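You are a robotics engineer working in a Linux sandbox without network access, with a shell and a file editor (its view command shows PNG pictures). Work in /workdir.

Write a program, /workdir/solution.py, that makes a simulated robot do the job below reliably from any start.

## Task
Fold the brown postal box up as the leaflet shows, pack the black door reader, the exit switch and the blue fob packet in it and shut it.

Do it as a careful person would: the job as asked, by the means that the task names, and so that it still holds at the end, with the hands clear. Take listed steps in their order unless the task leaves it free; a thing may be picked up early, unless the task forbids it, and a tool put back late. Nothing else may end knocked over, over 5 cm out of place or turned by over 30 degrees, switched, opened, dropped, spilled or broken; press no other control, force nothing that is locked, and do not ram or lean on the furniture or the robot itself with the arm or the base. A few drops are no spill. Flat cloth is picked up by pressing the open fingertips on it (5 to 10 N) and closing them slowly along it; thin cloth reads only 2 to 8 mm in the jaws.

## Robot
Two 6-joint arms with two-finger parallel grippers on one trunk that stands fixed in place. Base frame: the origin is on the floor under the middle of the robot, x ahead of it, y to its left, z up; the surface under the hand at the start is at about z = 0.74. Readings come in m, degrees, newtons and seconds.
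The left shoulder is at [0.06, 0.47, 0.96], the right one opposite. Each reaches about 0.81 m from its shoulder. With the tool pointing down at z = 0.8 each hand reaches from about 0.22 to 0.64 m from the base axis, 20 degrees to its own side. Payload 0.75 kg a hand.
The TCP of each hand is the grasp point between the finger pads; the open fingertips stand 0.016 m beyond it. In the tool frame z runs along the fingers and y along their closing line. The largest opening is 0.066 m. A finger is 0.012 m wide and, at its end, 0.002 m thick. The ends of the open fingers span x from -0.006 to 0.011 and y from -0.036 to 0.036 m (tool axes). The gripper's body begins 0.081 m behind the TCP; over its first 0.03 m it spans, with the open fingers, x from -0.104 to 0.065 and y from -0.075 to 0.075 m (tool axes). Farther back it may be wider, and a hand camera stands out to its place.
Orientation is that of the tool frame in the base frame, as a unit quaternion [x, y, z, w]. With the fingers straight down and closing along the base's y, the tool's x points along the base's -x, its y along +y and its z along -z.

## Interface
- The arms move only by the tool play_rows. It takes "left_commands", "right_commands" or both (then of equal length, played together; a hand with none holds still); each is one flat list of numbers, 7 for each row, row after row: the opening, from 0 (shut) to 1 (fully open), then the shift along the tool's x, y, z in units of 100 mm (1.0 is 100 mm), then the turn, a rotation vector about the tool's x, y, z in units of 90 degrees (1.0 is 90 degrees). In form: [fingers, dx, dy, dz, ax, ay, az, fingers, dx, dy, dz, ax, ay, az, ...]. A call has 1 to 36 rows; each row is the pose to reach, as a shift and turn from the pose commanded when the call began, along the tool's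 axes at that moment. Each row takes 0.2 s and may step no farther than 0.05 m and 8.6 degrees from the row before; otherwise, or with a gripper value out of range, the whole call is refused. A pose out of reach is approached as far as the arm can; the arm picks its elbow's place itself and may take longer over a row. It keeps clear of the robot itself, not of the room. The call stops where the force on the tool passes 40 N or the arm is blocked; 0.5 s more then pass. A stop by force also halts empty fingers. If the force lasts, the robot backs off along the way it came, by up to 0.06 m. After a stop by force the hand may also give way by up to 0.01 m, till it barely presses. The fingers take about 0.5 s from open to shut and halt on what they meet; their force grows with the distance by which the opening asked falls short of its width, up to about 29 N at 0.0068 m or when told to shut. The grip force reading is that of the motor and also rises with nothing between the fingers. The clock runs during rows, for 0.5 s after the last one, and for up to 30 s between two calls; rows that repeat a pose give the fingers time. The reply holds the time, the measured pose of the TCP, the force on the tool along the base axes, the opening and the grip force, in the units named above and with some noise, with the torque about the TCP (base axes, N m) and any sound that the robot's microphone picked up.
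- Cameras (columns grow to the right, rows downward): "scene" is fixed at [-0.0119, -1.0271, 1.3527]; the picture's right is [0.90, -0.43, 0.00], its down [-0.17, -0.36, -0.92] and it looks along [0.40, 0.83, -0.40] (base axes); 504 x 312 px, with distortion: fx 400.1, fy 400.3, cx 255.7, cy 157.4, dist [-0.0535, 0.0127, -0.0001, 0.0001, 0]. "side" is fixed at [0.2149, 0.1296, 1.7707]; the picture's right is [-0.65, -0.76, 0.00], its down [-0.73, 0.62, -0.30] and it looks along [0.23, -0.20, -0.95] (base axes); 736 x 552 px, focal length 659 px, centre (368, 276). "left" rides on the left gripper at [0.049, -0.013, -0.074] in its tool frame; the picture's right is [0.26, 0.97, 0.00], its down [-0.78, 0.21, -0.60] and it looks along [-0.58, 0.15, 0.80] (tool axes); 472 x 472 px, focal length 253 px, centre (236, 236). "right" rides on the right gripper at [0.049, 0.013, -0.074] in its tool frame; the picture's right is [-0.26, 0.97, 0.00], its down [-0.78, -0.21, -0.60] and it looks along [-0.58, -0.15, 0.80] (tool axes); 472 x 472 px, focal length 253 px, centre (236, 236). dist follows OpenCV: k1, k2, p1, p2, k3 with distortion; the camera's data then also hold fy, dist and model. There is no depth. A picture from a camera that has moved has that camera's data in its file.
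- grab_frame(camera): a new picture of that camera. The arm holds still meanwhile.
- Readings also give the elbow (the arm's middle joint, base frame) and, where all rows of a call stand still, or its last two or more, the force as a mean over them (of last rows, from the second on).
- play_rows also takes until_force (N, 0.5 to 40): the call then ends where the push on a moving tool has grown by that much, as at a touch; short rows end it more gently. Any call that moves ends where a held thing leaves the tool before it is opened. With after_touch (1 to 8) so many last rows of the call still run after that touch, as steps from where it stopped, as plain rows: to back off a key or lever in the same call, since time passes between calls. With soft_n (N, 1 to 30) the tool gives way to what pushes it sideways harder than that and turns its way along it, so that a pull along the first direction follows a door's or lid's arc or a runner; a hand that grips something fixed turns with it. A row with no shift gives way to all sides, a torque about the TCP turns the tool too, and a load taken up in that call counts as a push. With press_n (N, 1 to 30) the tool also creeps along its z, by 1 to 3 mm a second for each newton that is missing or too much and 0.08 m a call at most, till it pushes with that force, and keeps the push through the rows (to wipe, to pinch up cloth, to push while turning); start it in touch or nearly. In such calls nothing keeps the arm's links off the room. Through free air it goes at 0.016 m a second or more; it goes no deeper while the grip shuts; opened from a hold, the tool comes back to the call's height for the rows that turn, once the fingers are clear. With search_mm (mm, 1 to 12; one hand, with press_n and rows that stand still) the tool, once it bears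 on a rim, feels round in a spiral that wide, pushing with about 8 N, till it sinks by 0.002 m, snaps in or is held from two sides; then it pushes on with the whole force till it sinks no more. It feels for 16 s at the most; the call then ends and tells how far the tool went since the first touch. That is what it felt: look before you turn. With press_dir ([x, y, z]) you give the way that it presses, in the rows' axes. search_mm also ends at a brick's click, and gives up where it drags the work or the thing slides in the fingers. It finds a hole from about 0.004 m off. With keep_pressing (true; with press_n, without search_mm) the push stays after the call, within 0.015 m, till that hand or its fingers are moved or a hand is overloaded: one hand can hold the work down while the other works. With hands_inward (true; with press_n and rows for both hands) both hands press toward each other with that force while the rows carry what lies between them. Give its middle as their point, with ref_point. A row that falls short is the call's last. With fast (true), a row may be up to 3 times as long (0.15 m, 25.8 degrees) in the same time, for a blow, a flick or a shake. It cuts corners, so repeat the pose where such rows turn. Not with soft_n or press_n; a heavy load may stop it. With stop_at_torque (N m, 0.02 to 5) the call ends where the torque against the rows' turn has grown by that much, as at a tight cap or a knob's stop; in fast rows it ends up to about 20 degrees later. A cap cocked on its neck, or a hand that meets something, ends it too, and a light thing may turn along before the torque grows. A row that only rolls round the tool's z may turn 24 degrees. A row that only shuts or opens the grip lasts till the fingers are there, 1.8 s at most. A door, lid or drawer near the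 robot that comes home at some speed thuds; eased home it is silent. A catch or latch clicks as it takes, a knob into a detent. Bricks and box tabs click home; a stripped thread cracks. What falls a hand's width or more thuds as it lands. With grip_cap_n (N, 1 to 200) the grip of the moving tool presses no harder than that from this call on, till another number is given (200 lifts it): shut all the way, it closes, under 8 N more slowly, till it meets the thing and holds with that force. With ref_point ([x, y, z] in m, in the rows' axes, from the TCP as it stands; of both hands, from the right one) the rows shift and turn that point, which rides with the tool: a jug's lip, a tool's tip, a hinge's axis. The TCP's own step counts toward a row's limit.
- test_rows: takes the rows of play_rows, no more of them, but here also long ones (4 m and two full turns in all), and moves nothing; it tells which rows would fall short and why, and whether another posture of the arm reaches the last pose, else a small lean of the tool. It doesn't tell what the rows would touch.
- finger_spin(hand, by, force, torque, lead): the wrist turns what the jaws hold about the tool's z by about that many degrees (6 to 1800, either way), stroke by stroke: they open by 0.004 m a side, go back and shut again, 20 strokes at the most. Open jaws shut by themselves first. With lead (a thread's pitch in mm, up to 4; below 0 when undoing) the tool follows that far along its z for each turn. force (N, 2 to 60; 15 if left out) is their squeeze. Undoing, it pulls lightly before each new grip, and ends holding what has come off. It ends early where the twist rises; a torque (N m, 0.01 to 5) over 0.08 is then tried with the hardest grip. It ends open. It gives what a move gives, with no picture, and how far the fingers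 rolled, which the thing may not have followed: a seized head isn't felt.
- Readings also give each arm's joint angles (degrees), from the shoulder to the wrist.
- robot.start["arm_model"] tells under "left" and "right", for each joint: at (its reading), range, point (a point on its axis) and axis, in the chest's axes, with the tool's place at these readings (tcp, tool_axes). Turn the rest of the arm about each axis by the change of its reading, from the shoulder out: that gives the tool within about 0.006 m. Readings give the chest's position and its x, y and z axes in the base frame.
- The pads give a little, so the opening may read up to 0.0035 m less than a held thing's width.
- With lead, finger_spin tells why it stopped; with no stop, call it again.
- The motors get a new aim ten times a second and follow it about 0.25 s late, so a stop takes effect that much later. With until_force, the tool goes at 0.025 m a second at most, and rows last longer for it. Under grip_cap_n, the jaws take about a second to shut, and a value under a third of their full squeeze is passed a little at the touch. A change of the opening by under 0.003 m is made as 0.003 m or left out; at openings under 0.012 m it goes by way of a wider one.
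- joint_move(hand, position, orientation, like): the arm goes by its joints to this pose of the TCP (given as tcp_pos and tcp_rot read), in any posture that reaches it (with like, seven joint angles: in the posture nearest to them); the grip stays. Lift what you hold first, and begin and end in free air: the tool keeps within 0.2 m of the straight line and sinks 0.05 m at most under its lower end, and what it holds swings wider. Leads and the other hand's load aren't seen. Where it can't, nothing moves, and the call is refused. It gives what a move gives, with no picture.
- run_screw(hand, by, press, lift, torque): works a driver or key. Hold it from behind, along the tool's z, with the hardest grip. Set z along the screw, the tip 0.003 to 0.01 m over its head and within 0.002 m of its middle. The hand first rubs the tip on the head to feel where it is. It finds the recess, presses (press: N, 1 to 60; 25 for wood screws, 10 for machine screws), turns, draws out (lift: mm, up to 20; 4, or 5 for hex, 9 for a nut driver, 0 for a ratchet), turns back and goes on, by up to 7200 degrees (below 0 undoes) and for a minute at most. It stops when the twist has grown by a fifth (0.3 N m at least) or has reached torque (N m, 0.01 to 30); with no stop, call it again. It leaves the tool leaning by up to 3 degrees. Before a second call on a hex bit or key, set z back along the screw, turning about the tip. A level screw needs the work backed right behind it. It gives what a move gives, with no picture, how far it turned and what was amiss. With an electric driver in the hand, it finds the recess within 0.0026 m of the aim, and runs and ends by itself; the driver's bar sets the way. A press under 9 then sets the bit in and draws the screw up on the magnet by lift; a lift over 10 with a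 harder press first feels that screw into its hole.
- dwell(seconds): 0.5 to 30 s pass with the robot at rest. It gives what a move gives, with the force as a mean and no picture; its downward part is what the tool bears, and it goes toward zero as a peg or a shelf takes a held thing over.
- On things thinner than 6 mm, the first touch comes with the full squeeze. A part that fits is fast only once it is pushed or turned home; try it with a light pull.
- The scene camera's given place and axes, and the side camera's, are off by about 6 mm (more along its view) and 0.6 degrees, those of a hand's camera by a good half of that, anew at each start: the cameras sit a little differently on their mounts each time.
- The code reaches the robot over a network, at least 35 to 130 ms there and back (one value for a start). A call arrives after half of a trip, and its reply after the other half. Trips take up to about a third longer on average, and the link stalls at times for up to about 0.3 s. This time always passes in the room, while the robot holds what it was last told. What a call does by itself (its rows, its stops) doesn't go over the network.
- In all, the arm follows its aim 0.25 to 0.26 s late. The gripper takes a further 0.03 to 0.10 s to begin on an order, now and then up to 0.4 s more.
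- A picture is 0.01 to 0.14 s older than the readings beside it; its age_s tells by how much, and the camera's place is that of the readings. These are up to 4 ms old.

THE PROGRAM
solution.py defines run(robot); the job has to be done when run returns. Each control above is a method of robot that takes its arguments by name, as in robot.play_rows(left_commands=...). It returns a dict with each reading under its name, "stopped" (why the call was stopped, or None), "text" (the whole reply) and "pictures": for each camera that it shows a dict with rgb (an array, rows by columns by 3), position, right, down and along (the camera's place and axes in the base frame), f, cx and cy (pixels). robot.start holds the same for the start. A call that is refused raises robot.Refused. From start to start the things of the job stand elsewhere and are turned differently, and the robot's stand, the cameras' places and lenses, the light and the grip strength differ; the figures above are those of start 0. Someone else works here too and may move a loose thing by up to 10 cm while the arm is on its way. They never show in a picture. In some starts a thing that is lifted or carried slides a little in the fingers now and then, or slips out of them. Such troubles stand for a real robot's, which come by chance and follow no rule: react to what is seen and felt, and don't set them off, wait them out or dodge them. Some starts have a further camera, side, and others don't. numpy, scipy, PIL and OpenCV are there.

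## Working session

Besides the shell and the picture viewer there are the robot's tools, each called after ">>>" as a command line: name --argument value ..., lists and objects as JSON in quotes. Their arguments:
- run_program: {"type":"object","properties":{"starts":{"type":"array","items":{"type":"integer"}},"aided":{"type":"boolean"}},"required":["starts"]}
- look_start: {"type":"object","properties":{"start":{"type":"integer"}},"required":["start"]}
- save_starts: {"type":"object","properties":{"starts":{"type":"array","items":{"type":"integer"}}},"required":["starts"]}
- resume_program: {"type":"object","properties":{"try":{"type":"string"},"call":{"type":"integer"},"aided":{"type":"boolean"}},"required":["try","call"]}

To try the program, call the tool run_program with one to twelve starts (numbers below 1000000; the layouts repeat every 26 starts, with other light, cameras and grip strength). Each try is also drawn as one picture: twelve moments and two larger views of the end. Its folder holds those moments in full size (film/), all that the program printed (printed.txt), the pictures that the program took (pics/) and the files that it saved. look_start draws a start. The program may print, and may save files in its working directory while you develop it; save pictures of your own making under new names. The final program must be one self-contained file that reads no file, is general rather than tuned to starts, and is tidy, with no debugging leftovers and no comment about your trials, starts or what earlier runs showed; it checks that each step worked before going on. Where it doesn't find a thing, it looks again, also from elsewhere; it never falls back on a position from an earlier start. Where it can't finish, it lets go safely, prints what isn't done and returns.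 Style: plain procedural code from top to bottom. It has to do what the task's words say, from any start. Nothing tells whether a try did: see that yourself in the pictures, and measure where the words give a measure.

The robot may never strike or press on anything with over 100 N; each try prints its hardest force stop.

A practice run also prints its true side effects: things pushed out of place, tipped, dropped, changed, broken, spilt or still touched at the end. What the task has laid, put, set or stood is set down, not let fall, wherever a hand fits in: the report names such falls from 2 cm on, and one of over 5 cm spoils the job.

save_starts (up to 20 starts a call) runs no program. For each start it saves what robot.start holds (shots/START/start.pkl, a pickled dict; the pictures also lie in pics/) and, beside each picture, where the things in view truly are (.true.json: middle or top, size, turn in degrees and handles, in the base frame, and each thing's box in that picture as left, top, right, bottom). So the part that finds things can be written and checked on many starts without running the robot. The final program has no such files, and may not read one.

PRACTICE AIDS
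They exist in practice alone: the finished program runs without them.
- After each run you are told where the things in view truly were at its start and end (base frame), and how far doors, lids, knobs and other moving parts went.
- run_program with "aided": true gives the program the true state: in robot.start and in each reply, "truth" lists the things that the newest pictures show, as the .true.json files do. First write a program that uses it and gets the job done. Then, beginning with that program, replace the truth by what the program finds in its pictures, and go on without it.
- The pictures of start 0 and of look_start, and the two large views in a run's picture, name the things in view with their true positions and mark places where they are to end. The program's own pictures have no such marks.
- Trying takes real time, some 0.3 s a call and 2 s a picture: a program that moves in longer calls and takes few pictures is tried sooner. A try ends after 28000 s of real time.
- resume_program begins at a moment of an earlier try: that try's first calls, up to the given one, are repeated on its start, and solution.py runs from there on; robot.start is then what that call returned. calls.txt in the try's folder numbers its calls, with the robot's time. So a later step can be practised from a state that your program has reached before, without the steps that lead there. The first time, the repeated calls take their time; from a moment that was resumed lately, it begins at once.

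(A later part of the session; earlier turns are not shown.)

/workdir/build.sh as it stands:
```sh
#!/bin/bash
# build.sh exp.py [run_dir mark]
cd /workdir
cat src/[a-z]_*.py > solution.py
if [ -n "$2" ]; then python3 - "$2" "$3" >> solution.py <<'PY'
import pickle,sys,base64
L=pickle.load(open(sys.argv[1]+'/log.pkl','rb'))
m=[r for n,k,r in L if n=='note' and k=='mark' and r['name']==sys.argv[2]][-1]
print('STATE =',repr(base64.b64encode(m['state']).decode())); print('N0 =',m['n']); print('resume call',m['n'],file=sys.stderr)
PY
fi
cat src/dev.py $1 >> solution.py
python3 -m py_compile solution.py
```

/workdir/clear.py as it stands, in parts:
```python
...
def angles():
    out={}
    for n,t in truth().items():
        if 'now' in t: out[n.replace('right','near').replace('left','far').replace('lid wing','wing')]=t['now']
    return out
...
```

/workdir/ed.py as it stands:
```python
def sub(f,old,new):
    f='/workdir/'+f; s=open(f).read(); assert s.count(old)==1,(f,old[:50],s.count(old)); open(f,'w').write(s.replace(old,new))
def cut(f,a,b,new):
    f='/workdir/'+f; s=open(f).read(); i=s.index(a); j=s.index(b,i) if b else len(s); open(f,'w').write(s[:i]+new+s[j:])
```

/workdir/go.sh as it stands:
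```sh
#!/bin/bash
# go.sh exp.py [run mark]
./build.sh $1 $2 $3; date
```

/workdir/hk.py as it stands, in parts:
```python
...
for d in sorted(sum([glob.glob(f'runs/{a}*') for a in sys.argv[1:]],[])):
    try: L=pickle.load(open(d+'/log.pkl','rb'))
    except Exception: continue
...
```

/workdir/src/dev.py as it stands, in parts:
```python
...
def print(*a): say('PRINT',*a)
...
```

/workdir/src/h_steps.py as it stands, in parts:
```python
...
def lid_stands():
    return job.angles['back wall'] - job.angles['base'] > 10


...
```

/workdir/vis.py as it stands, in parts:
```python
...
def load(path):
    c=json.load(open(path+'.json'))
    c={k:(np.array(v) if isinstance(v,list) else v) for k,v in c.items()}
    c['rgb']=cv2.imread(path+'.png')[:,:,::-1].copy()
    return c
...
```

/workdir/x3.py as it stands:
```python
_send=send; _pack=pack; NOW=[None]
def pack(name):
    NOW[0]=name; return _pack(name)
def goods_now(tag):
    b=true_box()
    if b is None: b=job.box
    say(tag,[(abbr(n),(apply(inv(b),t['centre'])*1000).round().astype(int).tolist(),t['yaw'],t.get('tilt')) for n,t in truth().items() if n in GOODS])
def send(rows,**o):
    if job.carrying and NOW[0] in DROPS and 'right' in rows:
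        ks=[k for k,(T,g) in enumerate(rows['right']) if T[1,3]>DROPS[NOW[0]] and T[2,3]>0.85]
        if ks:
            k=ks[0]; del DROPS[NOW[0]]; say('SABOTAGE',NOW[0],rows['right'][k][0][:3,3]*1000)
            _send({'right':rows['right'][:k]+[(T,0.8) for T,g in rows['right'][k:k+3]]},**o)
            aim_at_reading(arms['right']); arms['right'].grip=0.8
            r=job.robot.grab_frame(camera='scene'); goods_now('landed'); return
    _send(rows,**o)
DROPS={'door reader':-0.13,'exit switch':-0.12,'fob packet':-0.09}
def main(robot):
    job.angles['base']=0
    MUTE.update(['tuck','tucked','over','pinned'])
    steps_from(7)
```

>>> resume_program --try "082_start219" --call 398 --aided true

```text
start 219: the program ran to its end; ended at 1022 s after 116 calls; force stops 0; side effects: order reader was dropped, not set down; picture: runs/088_start219/film.png
truly, at the start (base frame, m): brown postal box middle [0.395, 0.096, 0.741], turned 180.0 degrees; black door reader middle [0.488, -0.347, 0.757], turned -89.0 degrees; brown postal box inside top [0.395, 0.094, 0.743], turned 180.0 degrees; exit switch middle [0.403, -0.348, 0.757], turned -89.0 degrees; blue fob packet middle [0.32, -0.349, 0.756], turned -89.0 degrees; brown postal box lid flap middle [0.394, -0.207, 0.741], turned to 0.0 degrees (shut 90.0, open 0.0); order board middle [0.398, -0.348, 0.744], turned -89.0 degrees; brown postal box lid middle [0.394, -0.111, 0.741], turned to 0.0 degrees (shut 90.0, open 0.0); brown postal box right lid wing middle [0.289, -0.113, 0.741], turned to 0.0 degrees (shut 90.0, open 0.0); brown postal box left lid wing middle [0.5, -0.114, 0.741], turned to 0.0 degrees (shut 90.0, open 0.0); brown postal box right side middle [0.28, 0.096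, 0.741], turned to 0.0 degrees (shut 90.0, open 0.0); brown postal box right back ear middle [0.279, -0.009, 0.741], turned to 0.0 degrees (shut 90.0, open 0.0); brown postal box back wall middle [0.395, -0.01, 0.741], turned to -0.0 degrees (shut 90.0, open 0.0); brown postal box right front ear middle [0.281, 0.204, 0.741], turned to -0.0 degrees (shut 90.0, open 0.0); brown postal box front wall middle [0.396, 0.201, 0.741], turned to -0.0 degrees (shut 90.0, open 0.0); brown postal box left back ear middle [0.51, -0.01, 0.741], turned to 0.0 degrees (shut 90.0, open 0.0)
truly, at the end (base frame, m): brown postal box middle [0.379, 0.035, 0.794], turned -179.0 degrees; black door reader middle [0.412, -0.133, 0.765], turned -133.0 degrees; brown postal box inside top [0.379, 0.032, 0.794], turned -179.0 degrees; exit switch middle [0.403, -0.348, 0.757], turned -89.0 degrees; blue fob packet middle [0.321, -0.349, 0.756], turned -89.0 degrees; order board middle [0.398, -0.348, 0.744], turned -89.0 degrees; brown postal box lid flap middle [0.382, -0.234, 0.76], turned to 74.8 degrees (shut 90.0, open 0.0); brown postal box right lid wing middle [0.295, -0.157, 0.76], turned to 90.6 degrees (shut 90.0, open 0.0); brown postal box front wall middle [0.379, 0.082, 0.865], turned to 89.4 degrees (shut 90.0, open 0.0); brown postal box lid middle [0.381, -0.153, 0.741], turned to -0.0 degrees (shut 90.0, open 0.0); brown postal box inner wall middle [0.379, 0.076, 0.861], turned to 89.2 degrees (shut 90.0, open 0.0); brown postal box wall top middle [0.379, 0.064, 0.881], turned to 90.0 degrees (shut 90.0, open 0.0); brown postal box left lid wing middle [0.468, -0.155, 0.76], turned to 93.0 degrees (shut 90.0, open 0.0); brown postal box right back ear middle [0.316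, -0.042, 0.762], turned to 89.1 degrees (shut 90.0, open 0.0); brown postal box back wall middle [0.38, -0.052, 0.741], turned to 40.1 degrees (shut 90.0, open 0.0); brown postal box right side middle [0.288, 0.018, 0.813], turned to 90.0 degrees (shut 90.0, open 0.0)
truly, parts that move: brown postal box lid flap turns from 90 (shut) to 0 (open) degrees: 0 at the start, 0 to 75.1 on the way, 74.8 at the end; brown postal box lid turns from 90 (shut) to 0 (open) degrees: 0 at the start, -0.5 to 0.2 on the way, -0 at the end; brown postal box right lid wing turns from 90 (shut) to 0 (open) degrees: 0 at the start, 0 to 90.6 on the way, 90.6 at the end; brown postal box left lid wing turns from 90 (shut) to 0 (open) degrees: 0 at the start, 0 to 94 on the way, 93 at the end; brown postal box right side turns from 90 (shut) to 0 (open) degrees: 0 at the start, 0 to 90 on the way, 90 at the end; brown postal box right back ear turns from 90 (shut) to 0 (open) degrees: 0 at the start, 0 to 89.8 on the way, 89.1 at the end; brown postal box back wall turns from 90 (shut) to 0 (open) degrees: -0 at the start, -0 to 41.9 on the way, 40.1 at the end; brown postal box right front ear turns from 90 (shut) to 0 (open) degrees: -0 at the start, -0 to -0 on the way, -0 at the end
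```

```bash
cd /workdir; cut -c1-170 runs/088_start219/out.txt | sed -n '7,50p'
```

```text
[424]    gripped 131.5 -409.7 14.0 | 88.0 -409.4 13.9 | F 0 0 0 g 9.8  -1 -1 1  
[425] SABOTAGE door reader [ 423.6 -119.3  959.3]
[427] landed [('dr', [30, -157, 25], -133.0, 90), ('es', [18, -372, 17], -89.0, 0), ('fp', [-64, -371, 16], -89.0, 0)]
[427] PRINT The door reader has slipped out of the fingers.
[433] see l [373  59   1] err [-1.5 38.4  0.1] nw=96(91) q 258 0.96 tip 40  
[433] AGAIN pack the door reader
[437] good dr None err False False q 0.48
[440] good dr None err False False q 0.42
[443] good dr None err False False q 0.46
[446] good dr None err False False q 0.41
[449] good dr None err False False q 0.35
[452] good dr None err False False q 0.41
[452] PRINT the door reader is not to be seen
[458] AGAIN pack the door reader
[462] good dr None err False False q 0.48
[465] good dr None err False False q 0.43
[468] good dr None err False False q 0.44
[471] good dr None err False False q 0.42
[474] good dr None err False False q 0.35
[477] good dr None err False False q 0.39
[477] PRINT the door reader is not to be seen
[483] AGAIN pack the door reader
[487] good dr None err False False q 0.47
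[490] good dr None err False False q 0.42
[493] good dr None err False False q 0.46
[496] good dr None err False False q 0.42
[499] good dr None err False False q 0.34
[502] good dr None err False False q 0.39
[502] PRINT the door reader is not to be seen
[508] AGAIN pack the door reader
[514] Traceback (most recent call last):
  File "solution.py", line 1621, in run
    main(L)
    ~~~~^^^
  File "solution.py", line 1646, in main
    steps_from(7)
    ~~~~~~~~~~^^^
  File "solution.py", line 1613, in steps_from
    else: let_go(); raise Trouble(name)
                    ^^^^^^^^^^^^^^^^^^^
<run_path>.Trouble: pack the door reader
```

```bash
cd /workdir && sed -i "s/^DROPS=.*/DROPS={'exit switch':-0.12,'fob packet':-0.09}/" x3.py && ./go.sh x3.py runs/082_start219 s6
```

```text
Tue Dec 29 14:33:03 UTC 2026resume call 398
```

>>> resume_program --try "082_start219" --call 398 --aided true

```text
start 219: the program ran to its end; ended at 1324 s after 264 calls; force stops 0; side effects: order fobs was dropped, not set down; picture: runs/089_start219/film.png
truly, at the start (base frame, m): brown postal box middle [0.395, 0.096, 0.741], turned 180.0 degrees; black door reader middle [0.488, -0.347, 0.757], turned -89.0 degrees; brown postal box inside top [0.395, 0.094, 0.743], turned 180.0 degrees; exit switch middle [0.403, -0.348, 0.757], turned -89.0 degrees; blue fob packet middle [0.32, -0.349, 0.756], turned -89.0 degrees; brown postal box lid flap middle [0.394, -0.207, 0.741], turned to 0.0 degrees (shut 90.0, open 0.0); order board middle [0.398, -0.348, 0.744], turned -89.0 degrees; brown postal box lid middle [0.394, -0.111, 0.741], turned to 0.0 degrees (shut 90.0, open 0.0); brown postal box right lid wing middle [0.289, -0.113, 0.741], turned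 to 0.0 degrees (shut 90.0, open 0.0); brown postal box left lid wing middle [0.5, -0.114, 0.741], turned to 0.0 degrees (shut 90.0, open 0.0); brown postal box right side middle [0.28, 0.096, 0.741], turned to 0.0 degrees (shut 90.0, open 0.0); brown postal box right back ear middle [0.279, -0.009, 0.741], turned to 0.0 degrees (shut 90.0, open 0.0); brown postal box back wall middle [0.395, -0.01, 0.741], turned to -0.0 degrees (shut 90.0, open 0.0); brown postal box right front ear middle [0.281, 0.204, 0.741], turned to -0.0 degrees (shut 90.0, open 0.0); brown postal box front wall middle [0.396, 0.201, 0.741], turned to -0.0 degrees (shut 90.0, open 0.0); brown postal box left back ear middle [0.51, -0.01, 0.741], turned to 0.0 degrees (shut 90.0, open 0.0)
truly, at the end (base frame, m): brown postal box middle [0.38, 0.255, 0.741], turned -180.0 degrees; black door reader middle [0.383, 0.2, 0.752], turned -180.0 degrees; brown postal box inside top [0.38, 0.253, 0.743], turned -180.0 degrees; exit switch middle [0.412, 0.285, 0.752], turned -89.0 degrees; blue fob packet middle [0.349, 0.129, 0.763], turned -83.0 degrees; brown postal box wall top middle [0.379, 0.334, 0.79], turned to 85.7 degrees (shut 90.0, open 0.0); brown postal box front wall middle [0.379, 0.337, 0.766], turned to 89.4 degrees (shut 90.0, open 0.0); brown postal box inner wall middle [0.379, 0.33, 0.766], turned to 93.5 degrees (shut 90.0, open 0.0); brown postal box right side middle [0.288, 0.254, 0.766], turned to 90.0 degrees (shut 90.0, open 0.0); order board middle [0.399, -0.347, 0.744], turned -89.0 degrees; brown postal box left side middle [0.471, 0.256, 0.766], turned to 89.8 degrees (shut 90.0, open 0.0); brown postal box right back ear middle [0.316, 0.173, 0.765], turned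 to 83.3 degrees (shut 90.0, open 0.0); brown postal box left back ear middle [0.445, 0.174, 0.766], turned to 82.8 degrees (shut 90.0, open 0.0); brown postal box back wall middle [0.381, 0.15, 0.747], turned to 13.7 degrees (shut 90.0, open 0.0); brown postal box right lid wing middle [0.294, 0.052, 0.787], turned to 90.6 degrees (shut 90.0, open 0.0); brown postal box lid flap middle [0.382, -0.024, 0.804], turned to 74.9 degrees (shut 90.0, open 0.0)
truly, parts that move: brown postal box lid flap turns from 90 (shut) to 0 (open) degrees: 0 at the start, 0 to 75.1 on the way, 74.9 at the end; brown postal box lid turns from 90 (shut) to 0 (open) degrees: 0 at the start, -2 to 0.2 on the way, -1.9 at the end; brown postal box right lid wing turns from 90 (shut) to 0 (open) degrees: 0 at the start, 0 to 90.6 on the way, 90.6 at the end; brown postal box left lid wing turns from 90 (shut) to 0 (open) degrees: 0 at the start, 0 to 94 on the way, 93.9 at the end; brown postal box right side turns from 90 (shut) to 0 (open) degrees: 0 at the start, 0 to 90 on the way, 90 at the end; brown postal box right back ear turns from 90 (shut) to 0 (open) degrees: 0 at the start, 0 to 89.8 on the way, 83.3 at the end; brown postal box back wall turns from 90 (shut) to 0 (open) degrees: -0 at the start, -0 to 41.9 on the way, 13.7 at the end; brown postal box right front ear turns from 90 (shut) to 0 (open) degrees: -0 at the start, -0 to 89.6 on the way, 89.6 at the end
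```

```bash
cd /workdir; cut -c1-170 runs/089_start219/out.txt | grep -v "lowered\|touched" | sed -n '/MARK s8/,$p' | head -50
```

```text
[550] MARK s8 t=1110
[554] good fp [ 317. -346.  748.] err [ 2. -0.  1.] -1 q 0.94
[557] good fp [ 317. -347.  748.] err [ 2. -1.  1.] 0 q 0.94
[561] good fp [ 318. -348.  748.] err [ 3. -2.  1.] -1 q 0.89
[567]    gripped -38.1 -407.8 10.1 | -82.0 -407.9 10.5 | F 1 0 4 g 9.8  -1 -1 1  
[568] SABOTAGE fob packet [351.8 -53.3 901.5]
[569] heard thud
[570] landed [('dr', [3, -60, 12], 180.0, 0), ('es', [33, 25, 12], -89.0, 0), ('fp', [-32, -135, 24], -84.0, 12)]
[570] PRINT The fob packet has slipped out of the fingers.
[576] see l [379  55   0] err [ 0.6  1.7 -0.2] fbe=90(83) nbe=90(83) q 266 0.95   
[576] AGAIN pack the fob packet
[580] good fp None err False False q 0.13
[583] good fp [347. -74. 748.] err [ 1.  7. -7.] -1 q 0.84
[592] see l [375 252   0] err [-0.4  0.1 -0. ] fbe=90(83) nbe=90(83) q 277 0.96   
[596] good fp None err False False q 0.13
[596] AGAIN pack the fob packet
[605] see l [378  57   0] err [ 0.5  0.7 -0.1] fbe=90(83) nbe=90(83) q 238 0.96   
[610] good fp None err False False q 0.14
[613] good fp [347. -71. 748.] err [ 0.  6. -7.] 0 q 0.84
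[622] see l [377 256   0] err [-0.1  0.4 -0. ] fbe=90(83) nbe=90(83) q 272 0.96   
[626] good fp None err False False q 0.13
[626] AGAIN pack the fob packet
[634] see l [377  55   0] err [ 0.5  0.7 -0.1] fbe=90(83) nbe=90(83) q 232 0.97   
[639] good fp None err False False q 0.13
[642] good fp [346. -69. 748.] err [ 0.  6. -6.] 0 q 0.84
[652] see l [375 258   0] err [-0.4  0.4 -0.1] wt=90(86) fbe=90(83) nbe=90(83) q 262 0.96   
[656] good fp None err False False q 0.13
[656] AGAIN pack the fob packet
[662] Traceback (most recent call last):
  File "solution.py", line 1621, in run
    main(L)
    ~~~~^^^
  File "solution.py", line 1646, in main
    steps_from(7)
    ~~~~~~~~~~^^^
  File "solution.py", line 1613, in steps_from
    else: let_go(); raise Trouble(name)
                    ^^^^^^^^^^^^^^^^^^^
<run_path>.Trouble: pack the fob packet
```

```bash
cd /workdir && python3 - <<'E'
import pickle,glob
from types import SimpleNamespace
v=[]
for d in sorted(glob.glob('runs/079_*')+glob.glob('runs/080_*')+glob.glob('runs/082_*')):
    for k,t,r in pickle.load(open(d+'/log.pkl','rb')):
        if k=='note' and t=='mark' and r['name'] in('s6','s9'): v.append(round(pickle.loads(r['state'])[0]['angles']['back wall']))
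print(min(v),max(v),len(v))
from ed import *
sub('src/h_steps.py',"job.angles['base'] > 10","job.angles['base'] > 30")
E
./go.sh x3.py runs/082_start219 s6
```

```text
36 44 58
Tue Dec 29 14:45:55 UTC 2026resume call 398
```

>>> resume_program --try "082_start219" --call 398 --aided true

```text
start 219: the program ran to its end; ended at 1222 s after 211 calls; force stops 0; side effects: none; picture: runs/090_start219/film.png
truly, at the start (base frame, m): brown postal box middle [0.395, 0.096, 0.741], turned 180.0 degrees; black door reader middle [0.488, -0.347, 0.757], turned -89.0 degrees; brown postal box inside top [0.395, 0.094, 0.743], turned 180.0 degrees; exit switch middle [0.403, -0.348, 0.757], turned -89.0 degrees; blue fob packet middle [0.32, -0.349, 0.756], turned -89.0 degrees; brown postal box lid flap middle [0.394, -0.207, 0.741], turned to 0.0 degrees (shut 90.0, open 0.0); order board middle [0.398, -0.348, 0.744], turned -89.0 degrees; brown postal box lid middle [0.394, -0.111, 0.741], turned to 0.0 degrees (shut 90.0, open 0.0); brown postal box right lid wing middle [0.289, -0.113, 0.741], turned to 0.0 degrees (shut 90.0, open 0.0); brown postal box left lid wing middle [0.5, -0.114, 0.741], turned to 0.0 degrees (shut 90.0, open 0.0); brown postal box right side middle [0.28, 0.096, 0.741], turned to 0.0 degrees (shut 90.0, open 0.0); brown postal box right back ear middle [0.279, -0.009, 0.741], turned to 0.0 degrees (shut 90.0, open 0.0); brown postal box back wall middle [0.395, -0.01, 0.741], turned to -0.0 degrees (shut 90.0, open 0.0); brown postal box right front ear middle [0.281, 0.204, 0.741], turned to -0.0 degrees (shut 90.0, open 0.0); brown postal box front wall middle [0.396, 0.201, 0.741], turned to -0.0 degrees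 (shut 90.0, open 0.0); brown postal box left back ear middle [0.51, -0.01, 0.741], turned to 0.0 degrees (shut 90.0, open 0.0)
truly, at the end (base frame, m): brown postal box middle [0.382, 0.061, 0.741], turned 180.0 degrees; black door reader middle [0.385, 0.006, 0.752], turned 180.0 degrees; brown postal box inside top [0.382, 0.059, 0.743], turned 180.0 degrees; exit switch middle [0.415, 0.084, 0.752], turned -90.0 degrees; blue fob packet middle [0.355, 0.086, 0.751], turned -90.0 degrees; order board middle [0.399, -0.348, 0.744], turned -89.0 degrees; brown postal box wall top middle [0.382, 0.14, 0.79], turned to 90.4 degrees (shut 90.0, open 0.0); brown postal box front wall middle [0.382, 0.143, 0.766], turned to 89.4 degrees (shut 90.0, open 0.0); brown postal box inner wall middle [0.382, 0.136, 0.766], turned to 88.7 degrees (shut 90.0, open 0.0); brown postal box lid flap middle [0.382, 0.131, 0.769], turned to 86.6 degrees (shut 90.0, open 0.0); brown postal box lid middle [0.382, 0.054, 0.789], turned to 93.1 degrees (shut 90.0, open 0.0); brown postal box right side middle [0.291, 0.061, 0.766], turned to 90.0 degrees (shut 90.0, open 0.0); brown postal box right lid wing middle [0.295, 0.057, 0.77], turned to 90.0 degrees (shut 90.0, open 0.0); brown postal box back wall middle [0.382, -0.022, 0.766], turned to 87.4 degrees (shut 90.0, open 0.0); brown postal box right back ear middle [0.317, -0.017, 0.765], turned to 89.4 degrees (shut 90.0, open 0.0); brown postal box left lid wing middle [0.468, 0.057, 0.77], turned to 93.9 degrees (shut 90.0, open 0.0)
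truly, parts that move: brown postal box lid flap turns from 90 (shut) to 0 (open) degrees: 0 at the start, 0 to 112.5 on the way, 86.6 at the end; brown postal box lid turns from 90 (shut) to 0 (open) degrees: 0 at the start, -2.8 to 93.1 on the way, 93.1 at the end; brown postal box right lid wing turns from 90 (shut) to 0 (open) degrees: 0 at the start, 0 to 90.6 on the way, 90 at the end; brown postal box left lid wing turns from 90 (shut) to 0 (open) degrees: 0 at the start, 0 to 94 on the way, 93.9 at the end; brown postal box right side turns from 90 (shut) to 0 (open) degrees: 0 at the start, 0 to 90 on the way, 90 at the end; brown postal box right back ear turns from 90 (shut) to 0 (open) degrees: 0 at the start, 0 to 90 on the way, 89.4 at the end; brown postal box back wall turns from 90 (shut) to 0 (open) degrees: -0 at the start, -0 to 90.5 on the way, 87.4 at the end; brown postal box right front ear turns from 90 (shut) to 0 (open) degrees: -0 at the start, -0 to 89.6 on the way, 89.6 at the end
```

```bash
cd /workdir && ls && ls src && cat go.sh && cat final.py && wc -l src/*.py && tail -30 runs/090_*/out.txt
```

```text
__pycache__
aid.py
all.py
an1.py
an2.py
an3.py
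an4.py
an5.py
an6.py
an7.py
an8.py
base.py
build.sh
c185.py
cal.py
clear.py
clear2.py
cr.py
cv.py
dev.py
drag.py
dry.py
e1.py
e10.py
e11.py
e12.py
e13.py
e14.py
e15.py
e16.py
e17.py
e18.py
e19.py
e2.py
e20.py
e21.py
e22.py
e23.py
e24.py
e25.py
e26.py
e27.py
e28.py
e29.py
e3.py
e30.py
e31.py
e32.py
e33.py
e4.py
e5.py
e6.py
e7.py
e8.py
e9.py
ed.py
eg.py
eg2.py
eg3.py
eg4.py
en.sh
ep.py
ev.py
final.py
fit0.py
go.sh
goods.pkl
hk.py
hk2.py
ih.py
ih2.py
kin0.py
layouts.pkl
lib.py
lint.py
mkx.py
mo.py
mv0.py
old
pics
pr.py
roll2.py
runs
sab.py
shots
sm.sh
solution.py
span.py
src
srch.py
st.py
start0
tf.py
tr.py
tx.py
v196.py
v2.py
vis.py
vw.py
wb.py
wb2.py
wb3.py
x1.py
x2.py
x3.py
a_base.py
b_arm.py
c_move.py
d_see.py
dev.py
e_box.py
f_find.py
g_moves.py
h_steps.py
i_run.py
#!/bin/bash
# go.sh exp.py [run mark]
./build.sh $1 $2 $3; date
# builds the clean solution.py from src/
import glob,re,ast
s=''.join(open(f).read() for f in sorted(glob.glob('/workdir/src/[a-z]_*.py')))
s=''.join(l for l in s.splitlines(True) if not re.match(r'\s*(rp\(|rp_cal\(|rp_packed\(|mark\(|job\.quality)',l))
ast.parse(s); open('/workdir/solution.py','w').write(s); print(len(s.splitlines()),'lines')
   83 src/a_base.py
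   51 src/b_arm.py
  164 src/c_move.py
  146 src/d_see.py
  110 src/dev.py
   52 src/e_box.py
  169 src/f_find.py
  452 src/g_moves.py
  382 src/h_steps.py
   14 src/i_run.py
 1623 total
[529] good fp None err False False q 0.37
[532] good fp [ 358. -118.  748.] err [ 2. -4.  4.] 0 q 0.80
[535] good fp [ 358. -118.  748.] err [ 1. -4.  4.] 0 q 0.91
[538] good fp [ 358. -118.  748.] err [ 1. -4.  4.] 1 q 0.91
[539]    lowered 11.5 -178.4 14.0 | -45.6 -183.7 13.9 | F -2 -2 2 g 0.0  0 -1 1  
[543]    touched 12.4 -176.5 3.7 | -44.9 -181.9 3.4 | F -3 -5 9 g 0.1  0 0 2  
[545]    gripped 5.6 -172.3 7.9 | -38.1 -176.7 7.5 | F 2 1 0 g 9.9  0 0 1  
[550] see l [378  58   0] err [0.7 8.2 0.2] lf=76(69) q 223 0.76   
[550] see l [378  58   0] err [0.4 8.2 0.1] lf=76(69) q 299 0.96   
[550] see l [376  77   0] err [-0.8 27.4  0.1] lf=76(69) q 237 0.81 tip 17  
[550] see l [376  66   0] err [-1.4 16.   0.3] lf=76(69) q 255 0.86 tip 9  
[554]    carried -6.7 17.6 69.9 | -50.6 17.6 69.9 | F 3 4 -1 g 10.4  0 -1 1  
[556]    set down -6.1 19.7 7.4 | -50.0 19.8 7.4 | F 2 -2 5 g 10.0  0 -1 1  
[561] good fp [349.  83. 743.] err [0. 1. 1.] 0 q 0.91
[561] packed fob packet seen [-28.  25.  90.] true [-28.  25.  11.] (-90.0, 0)
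[561] MARK s9 t=1116
[565] see l [377  58   0] err [0.1 1.1 0.1] lf=76(69) q 247 0.84   
[567]    #pinned -54.3 73.9 50.6 | -54.3 73.9 50.6 | F -1 0 15 g 26.0  0 -1 1  
[573]    lid up -85.4 -156.3 96.6 | -87.6 -156.4 96.7 | F -4 -7 2 g 17.2 [50.9, -2.8, 90.5, 69.0] 0 1 1  
[579] see r [377  59   0] err [ 0.2 -1.2  0.2] bw=11 lf=76(69) q 296 1.00   
[583]    #over 35.5 -16.6 99.6 | 35.5 -16.6 99.6 | F 0 0 3 g 24.5 [None, 52.8, 90.0, 93.9, 69.0] 0 1 1  
[593]    #tuck -32.9 1.3 86.6 | -32.5 66.0 73.9 | F -1 1 -1 g 0.1 [90.4, 65.5, 90.0, None, 108.4] -1 2 1  
[594]    #tuck -31.3 0.7 81.7 | -30.9 65.4 68.9 | F -1 2 2 g 0.2 [90.1, 68.4, 90.0, None, 110.6] 0 2 1  
[595]    #tuck -30.3 0.4 77.0 | -30.0 65.0 63.8 | F -2 2 3 g 0.1 [90.2, 71.4, 90.0, None, 112.5] 0 2 1  
[596]    #tuck -30.3 2.3 71.4 | -29.9 67.2 59.4 | F -2 4 3 g 0.0 [90.4, 74.9, 90.0, None, 111.6] 0 2 1  
[597]    #tucked -29.9 2.1 68.8 | -29.6 67.7 60.9 | F -4 6 6 g 0.1 [89.5, 77.4, 90.0, None, 112.5] 0 2 1  
[602]    pressed -31.0 31.5 46.5 | -31.1 97.5 47.7 | F 0 1 3 g 0.2 [89.8, 92.4, 90.0, None, 87.7] 0 5 1  
[608] see l [378  65   0] err [ 0.4 -9.8 -0.1] l=125(93) lf=73(87) q 133 0.64  no 
[608] see l [378  65   0] err [ 0.5 -9.8 -0.1] l=90(93) q 211 1.00   
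[609] MARK s10 t=1222
```

```bash
cd /workdir; cat sm.sh; cat en.sh; cat hk.py; cat all.py
```

```text
#!/bin/bash
# sm.sh RUN : short summary of each try
for d in runs/$1_*; do echo "== $d $(grep MARK $d/out.txt | tail -1)"; grep -E 'AGAIN|STOP|PRINT|DISAGREES|Error|Trouble|JUMP|ASTRAY' $d/out.txt | cut -c1-${2:-150} | head -${3:-14}; done
#!/bin/bash
# en.sh RUN : final angles of each try, from the log
python3 - $1 <<'PY'
import pickle,sys,glob
for d in sorted(glob.glob(f'/workdir/runs/{sys.argv[1]}_*')):
    A={}
    for k,a,r in pickle.load(open(d+'/log.pkl','rb')):
        if k!='note':
            for t in r.get('truth',[]):
                if 'now' in t: A[''.join(w[0] for w in t['name'].split()[3:])]=t['now']
    print(d[-12:],*[f'{k}={v:.0f}' for k,v in sorted(A.items()) if abs(v-90)>1.4])
PY
# box lift during the let-go of each prise, over many runs
import pickle,glob,sys,re
import numpy as np
for d in sorted(sum([glob.glob(f'runs/{a}*') for a in sys.argv[1:]],[])):
    try: L=pickle.load(open(d+'/log.pkl','rb'))
    except Exception: continue
    n=0; out=[]
    for k,a,r in L[1:]:
        if k=='note': continue
        n+=1
        for t in r.get('truth',[]):
            if t['name']=='brown postal box' and t['centre'][2]>0.7445: out.append((n,round((t['centre'][2]-0.741)*1000)))
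    print(d[5:],out[:14])
def main(robot):
    MUTE.update(['press','squeeze','lifted','forked','swept','firm'])
    steps_from(0)
```

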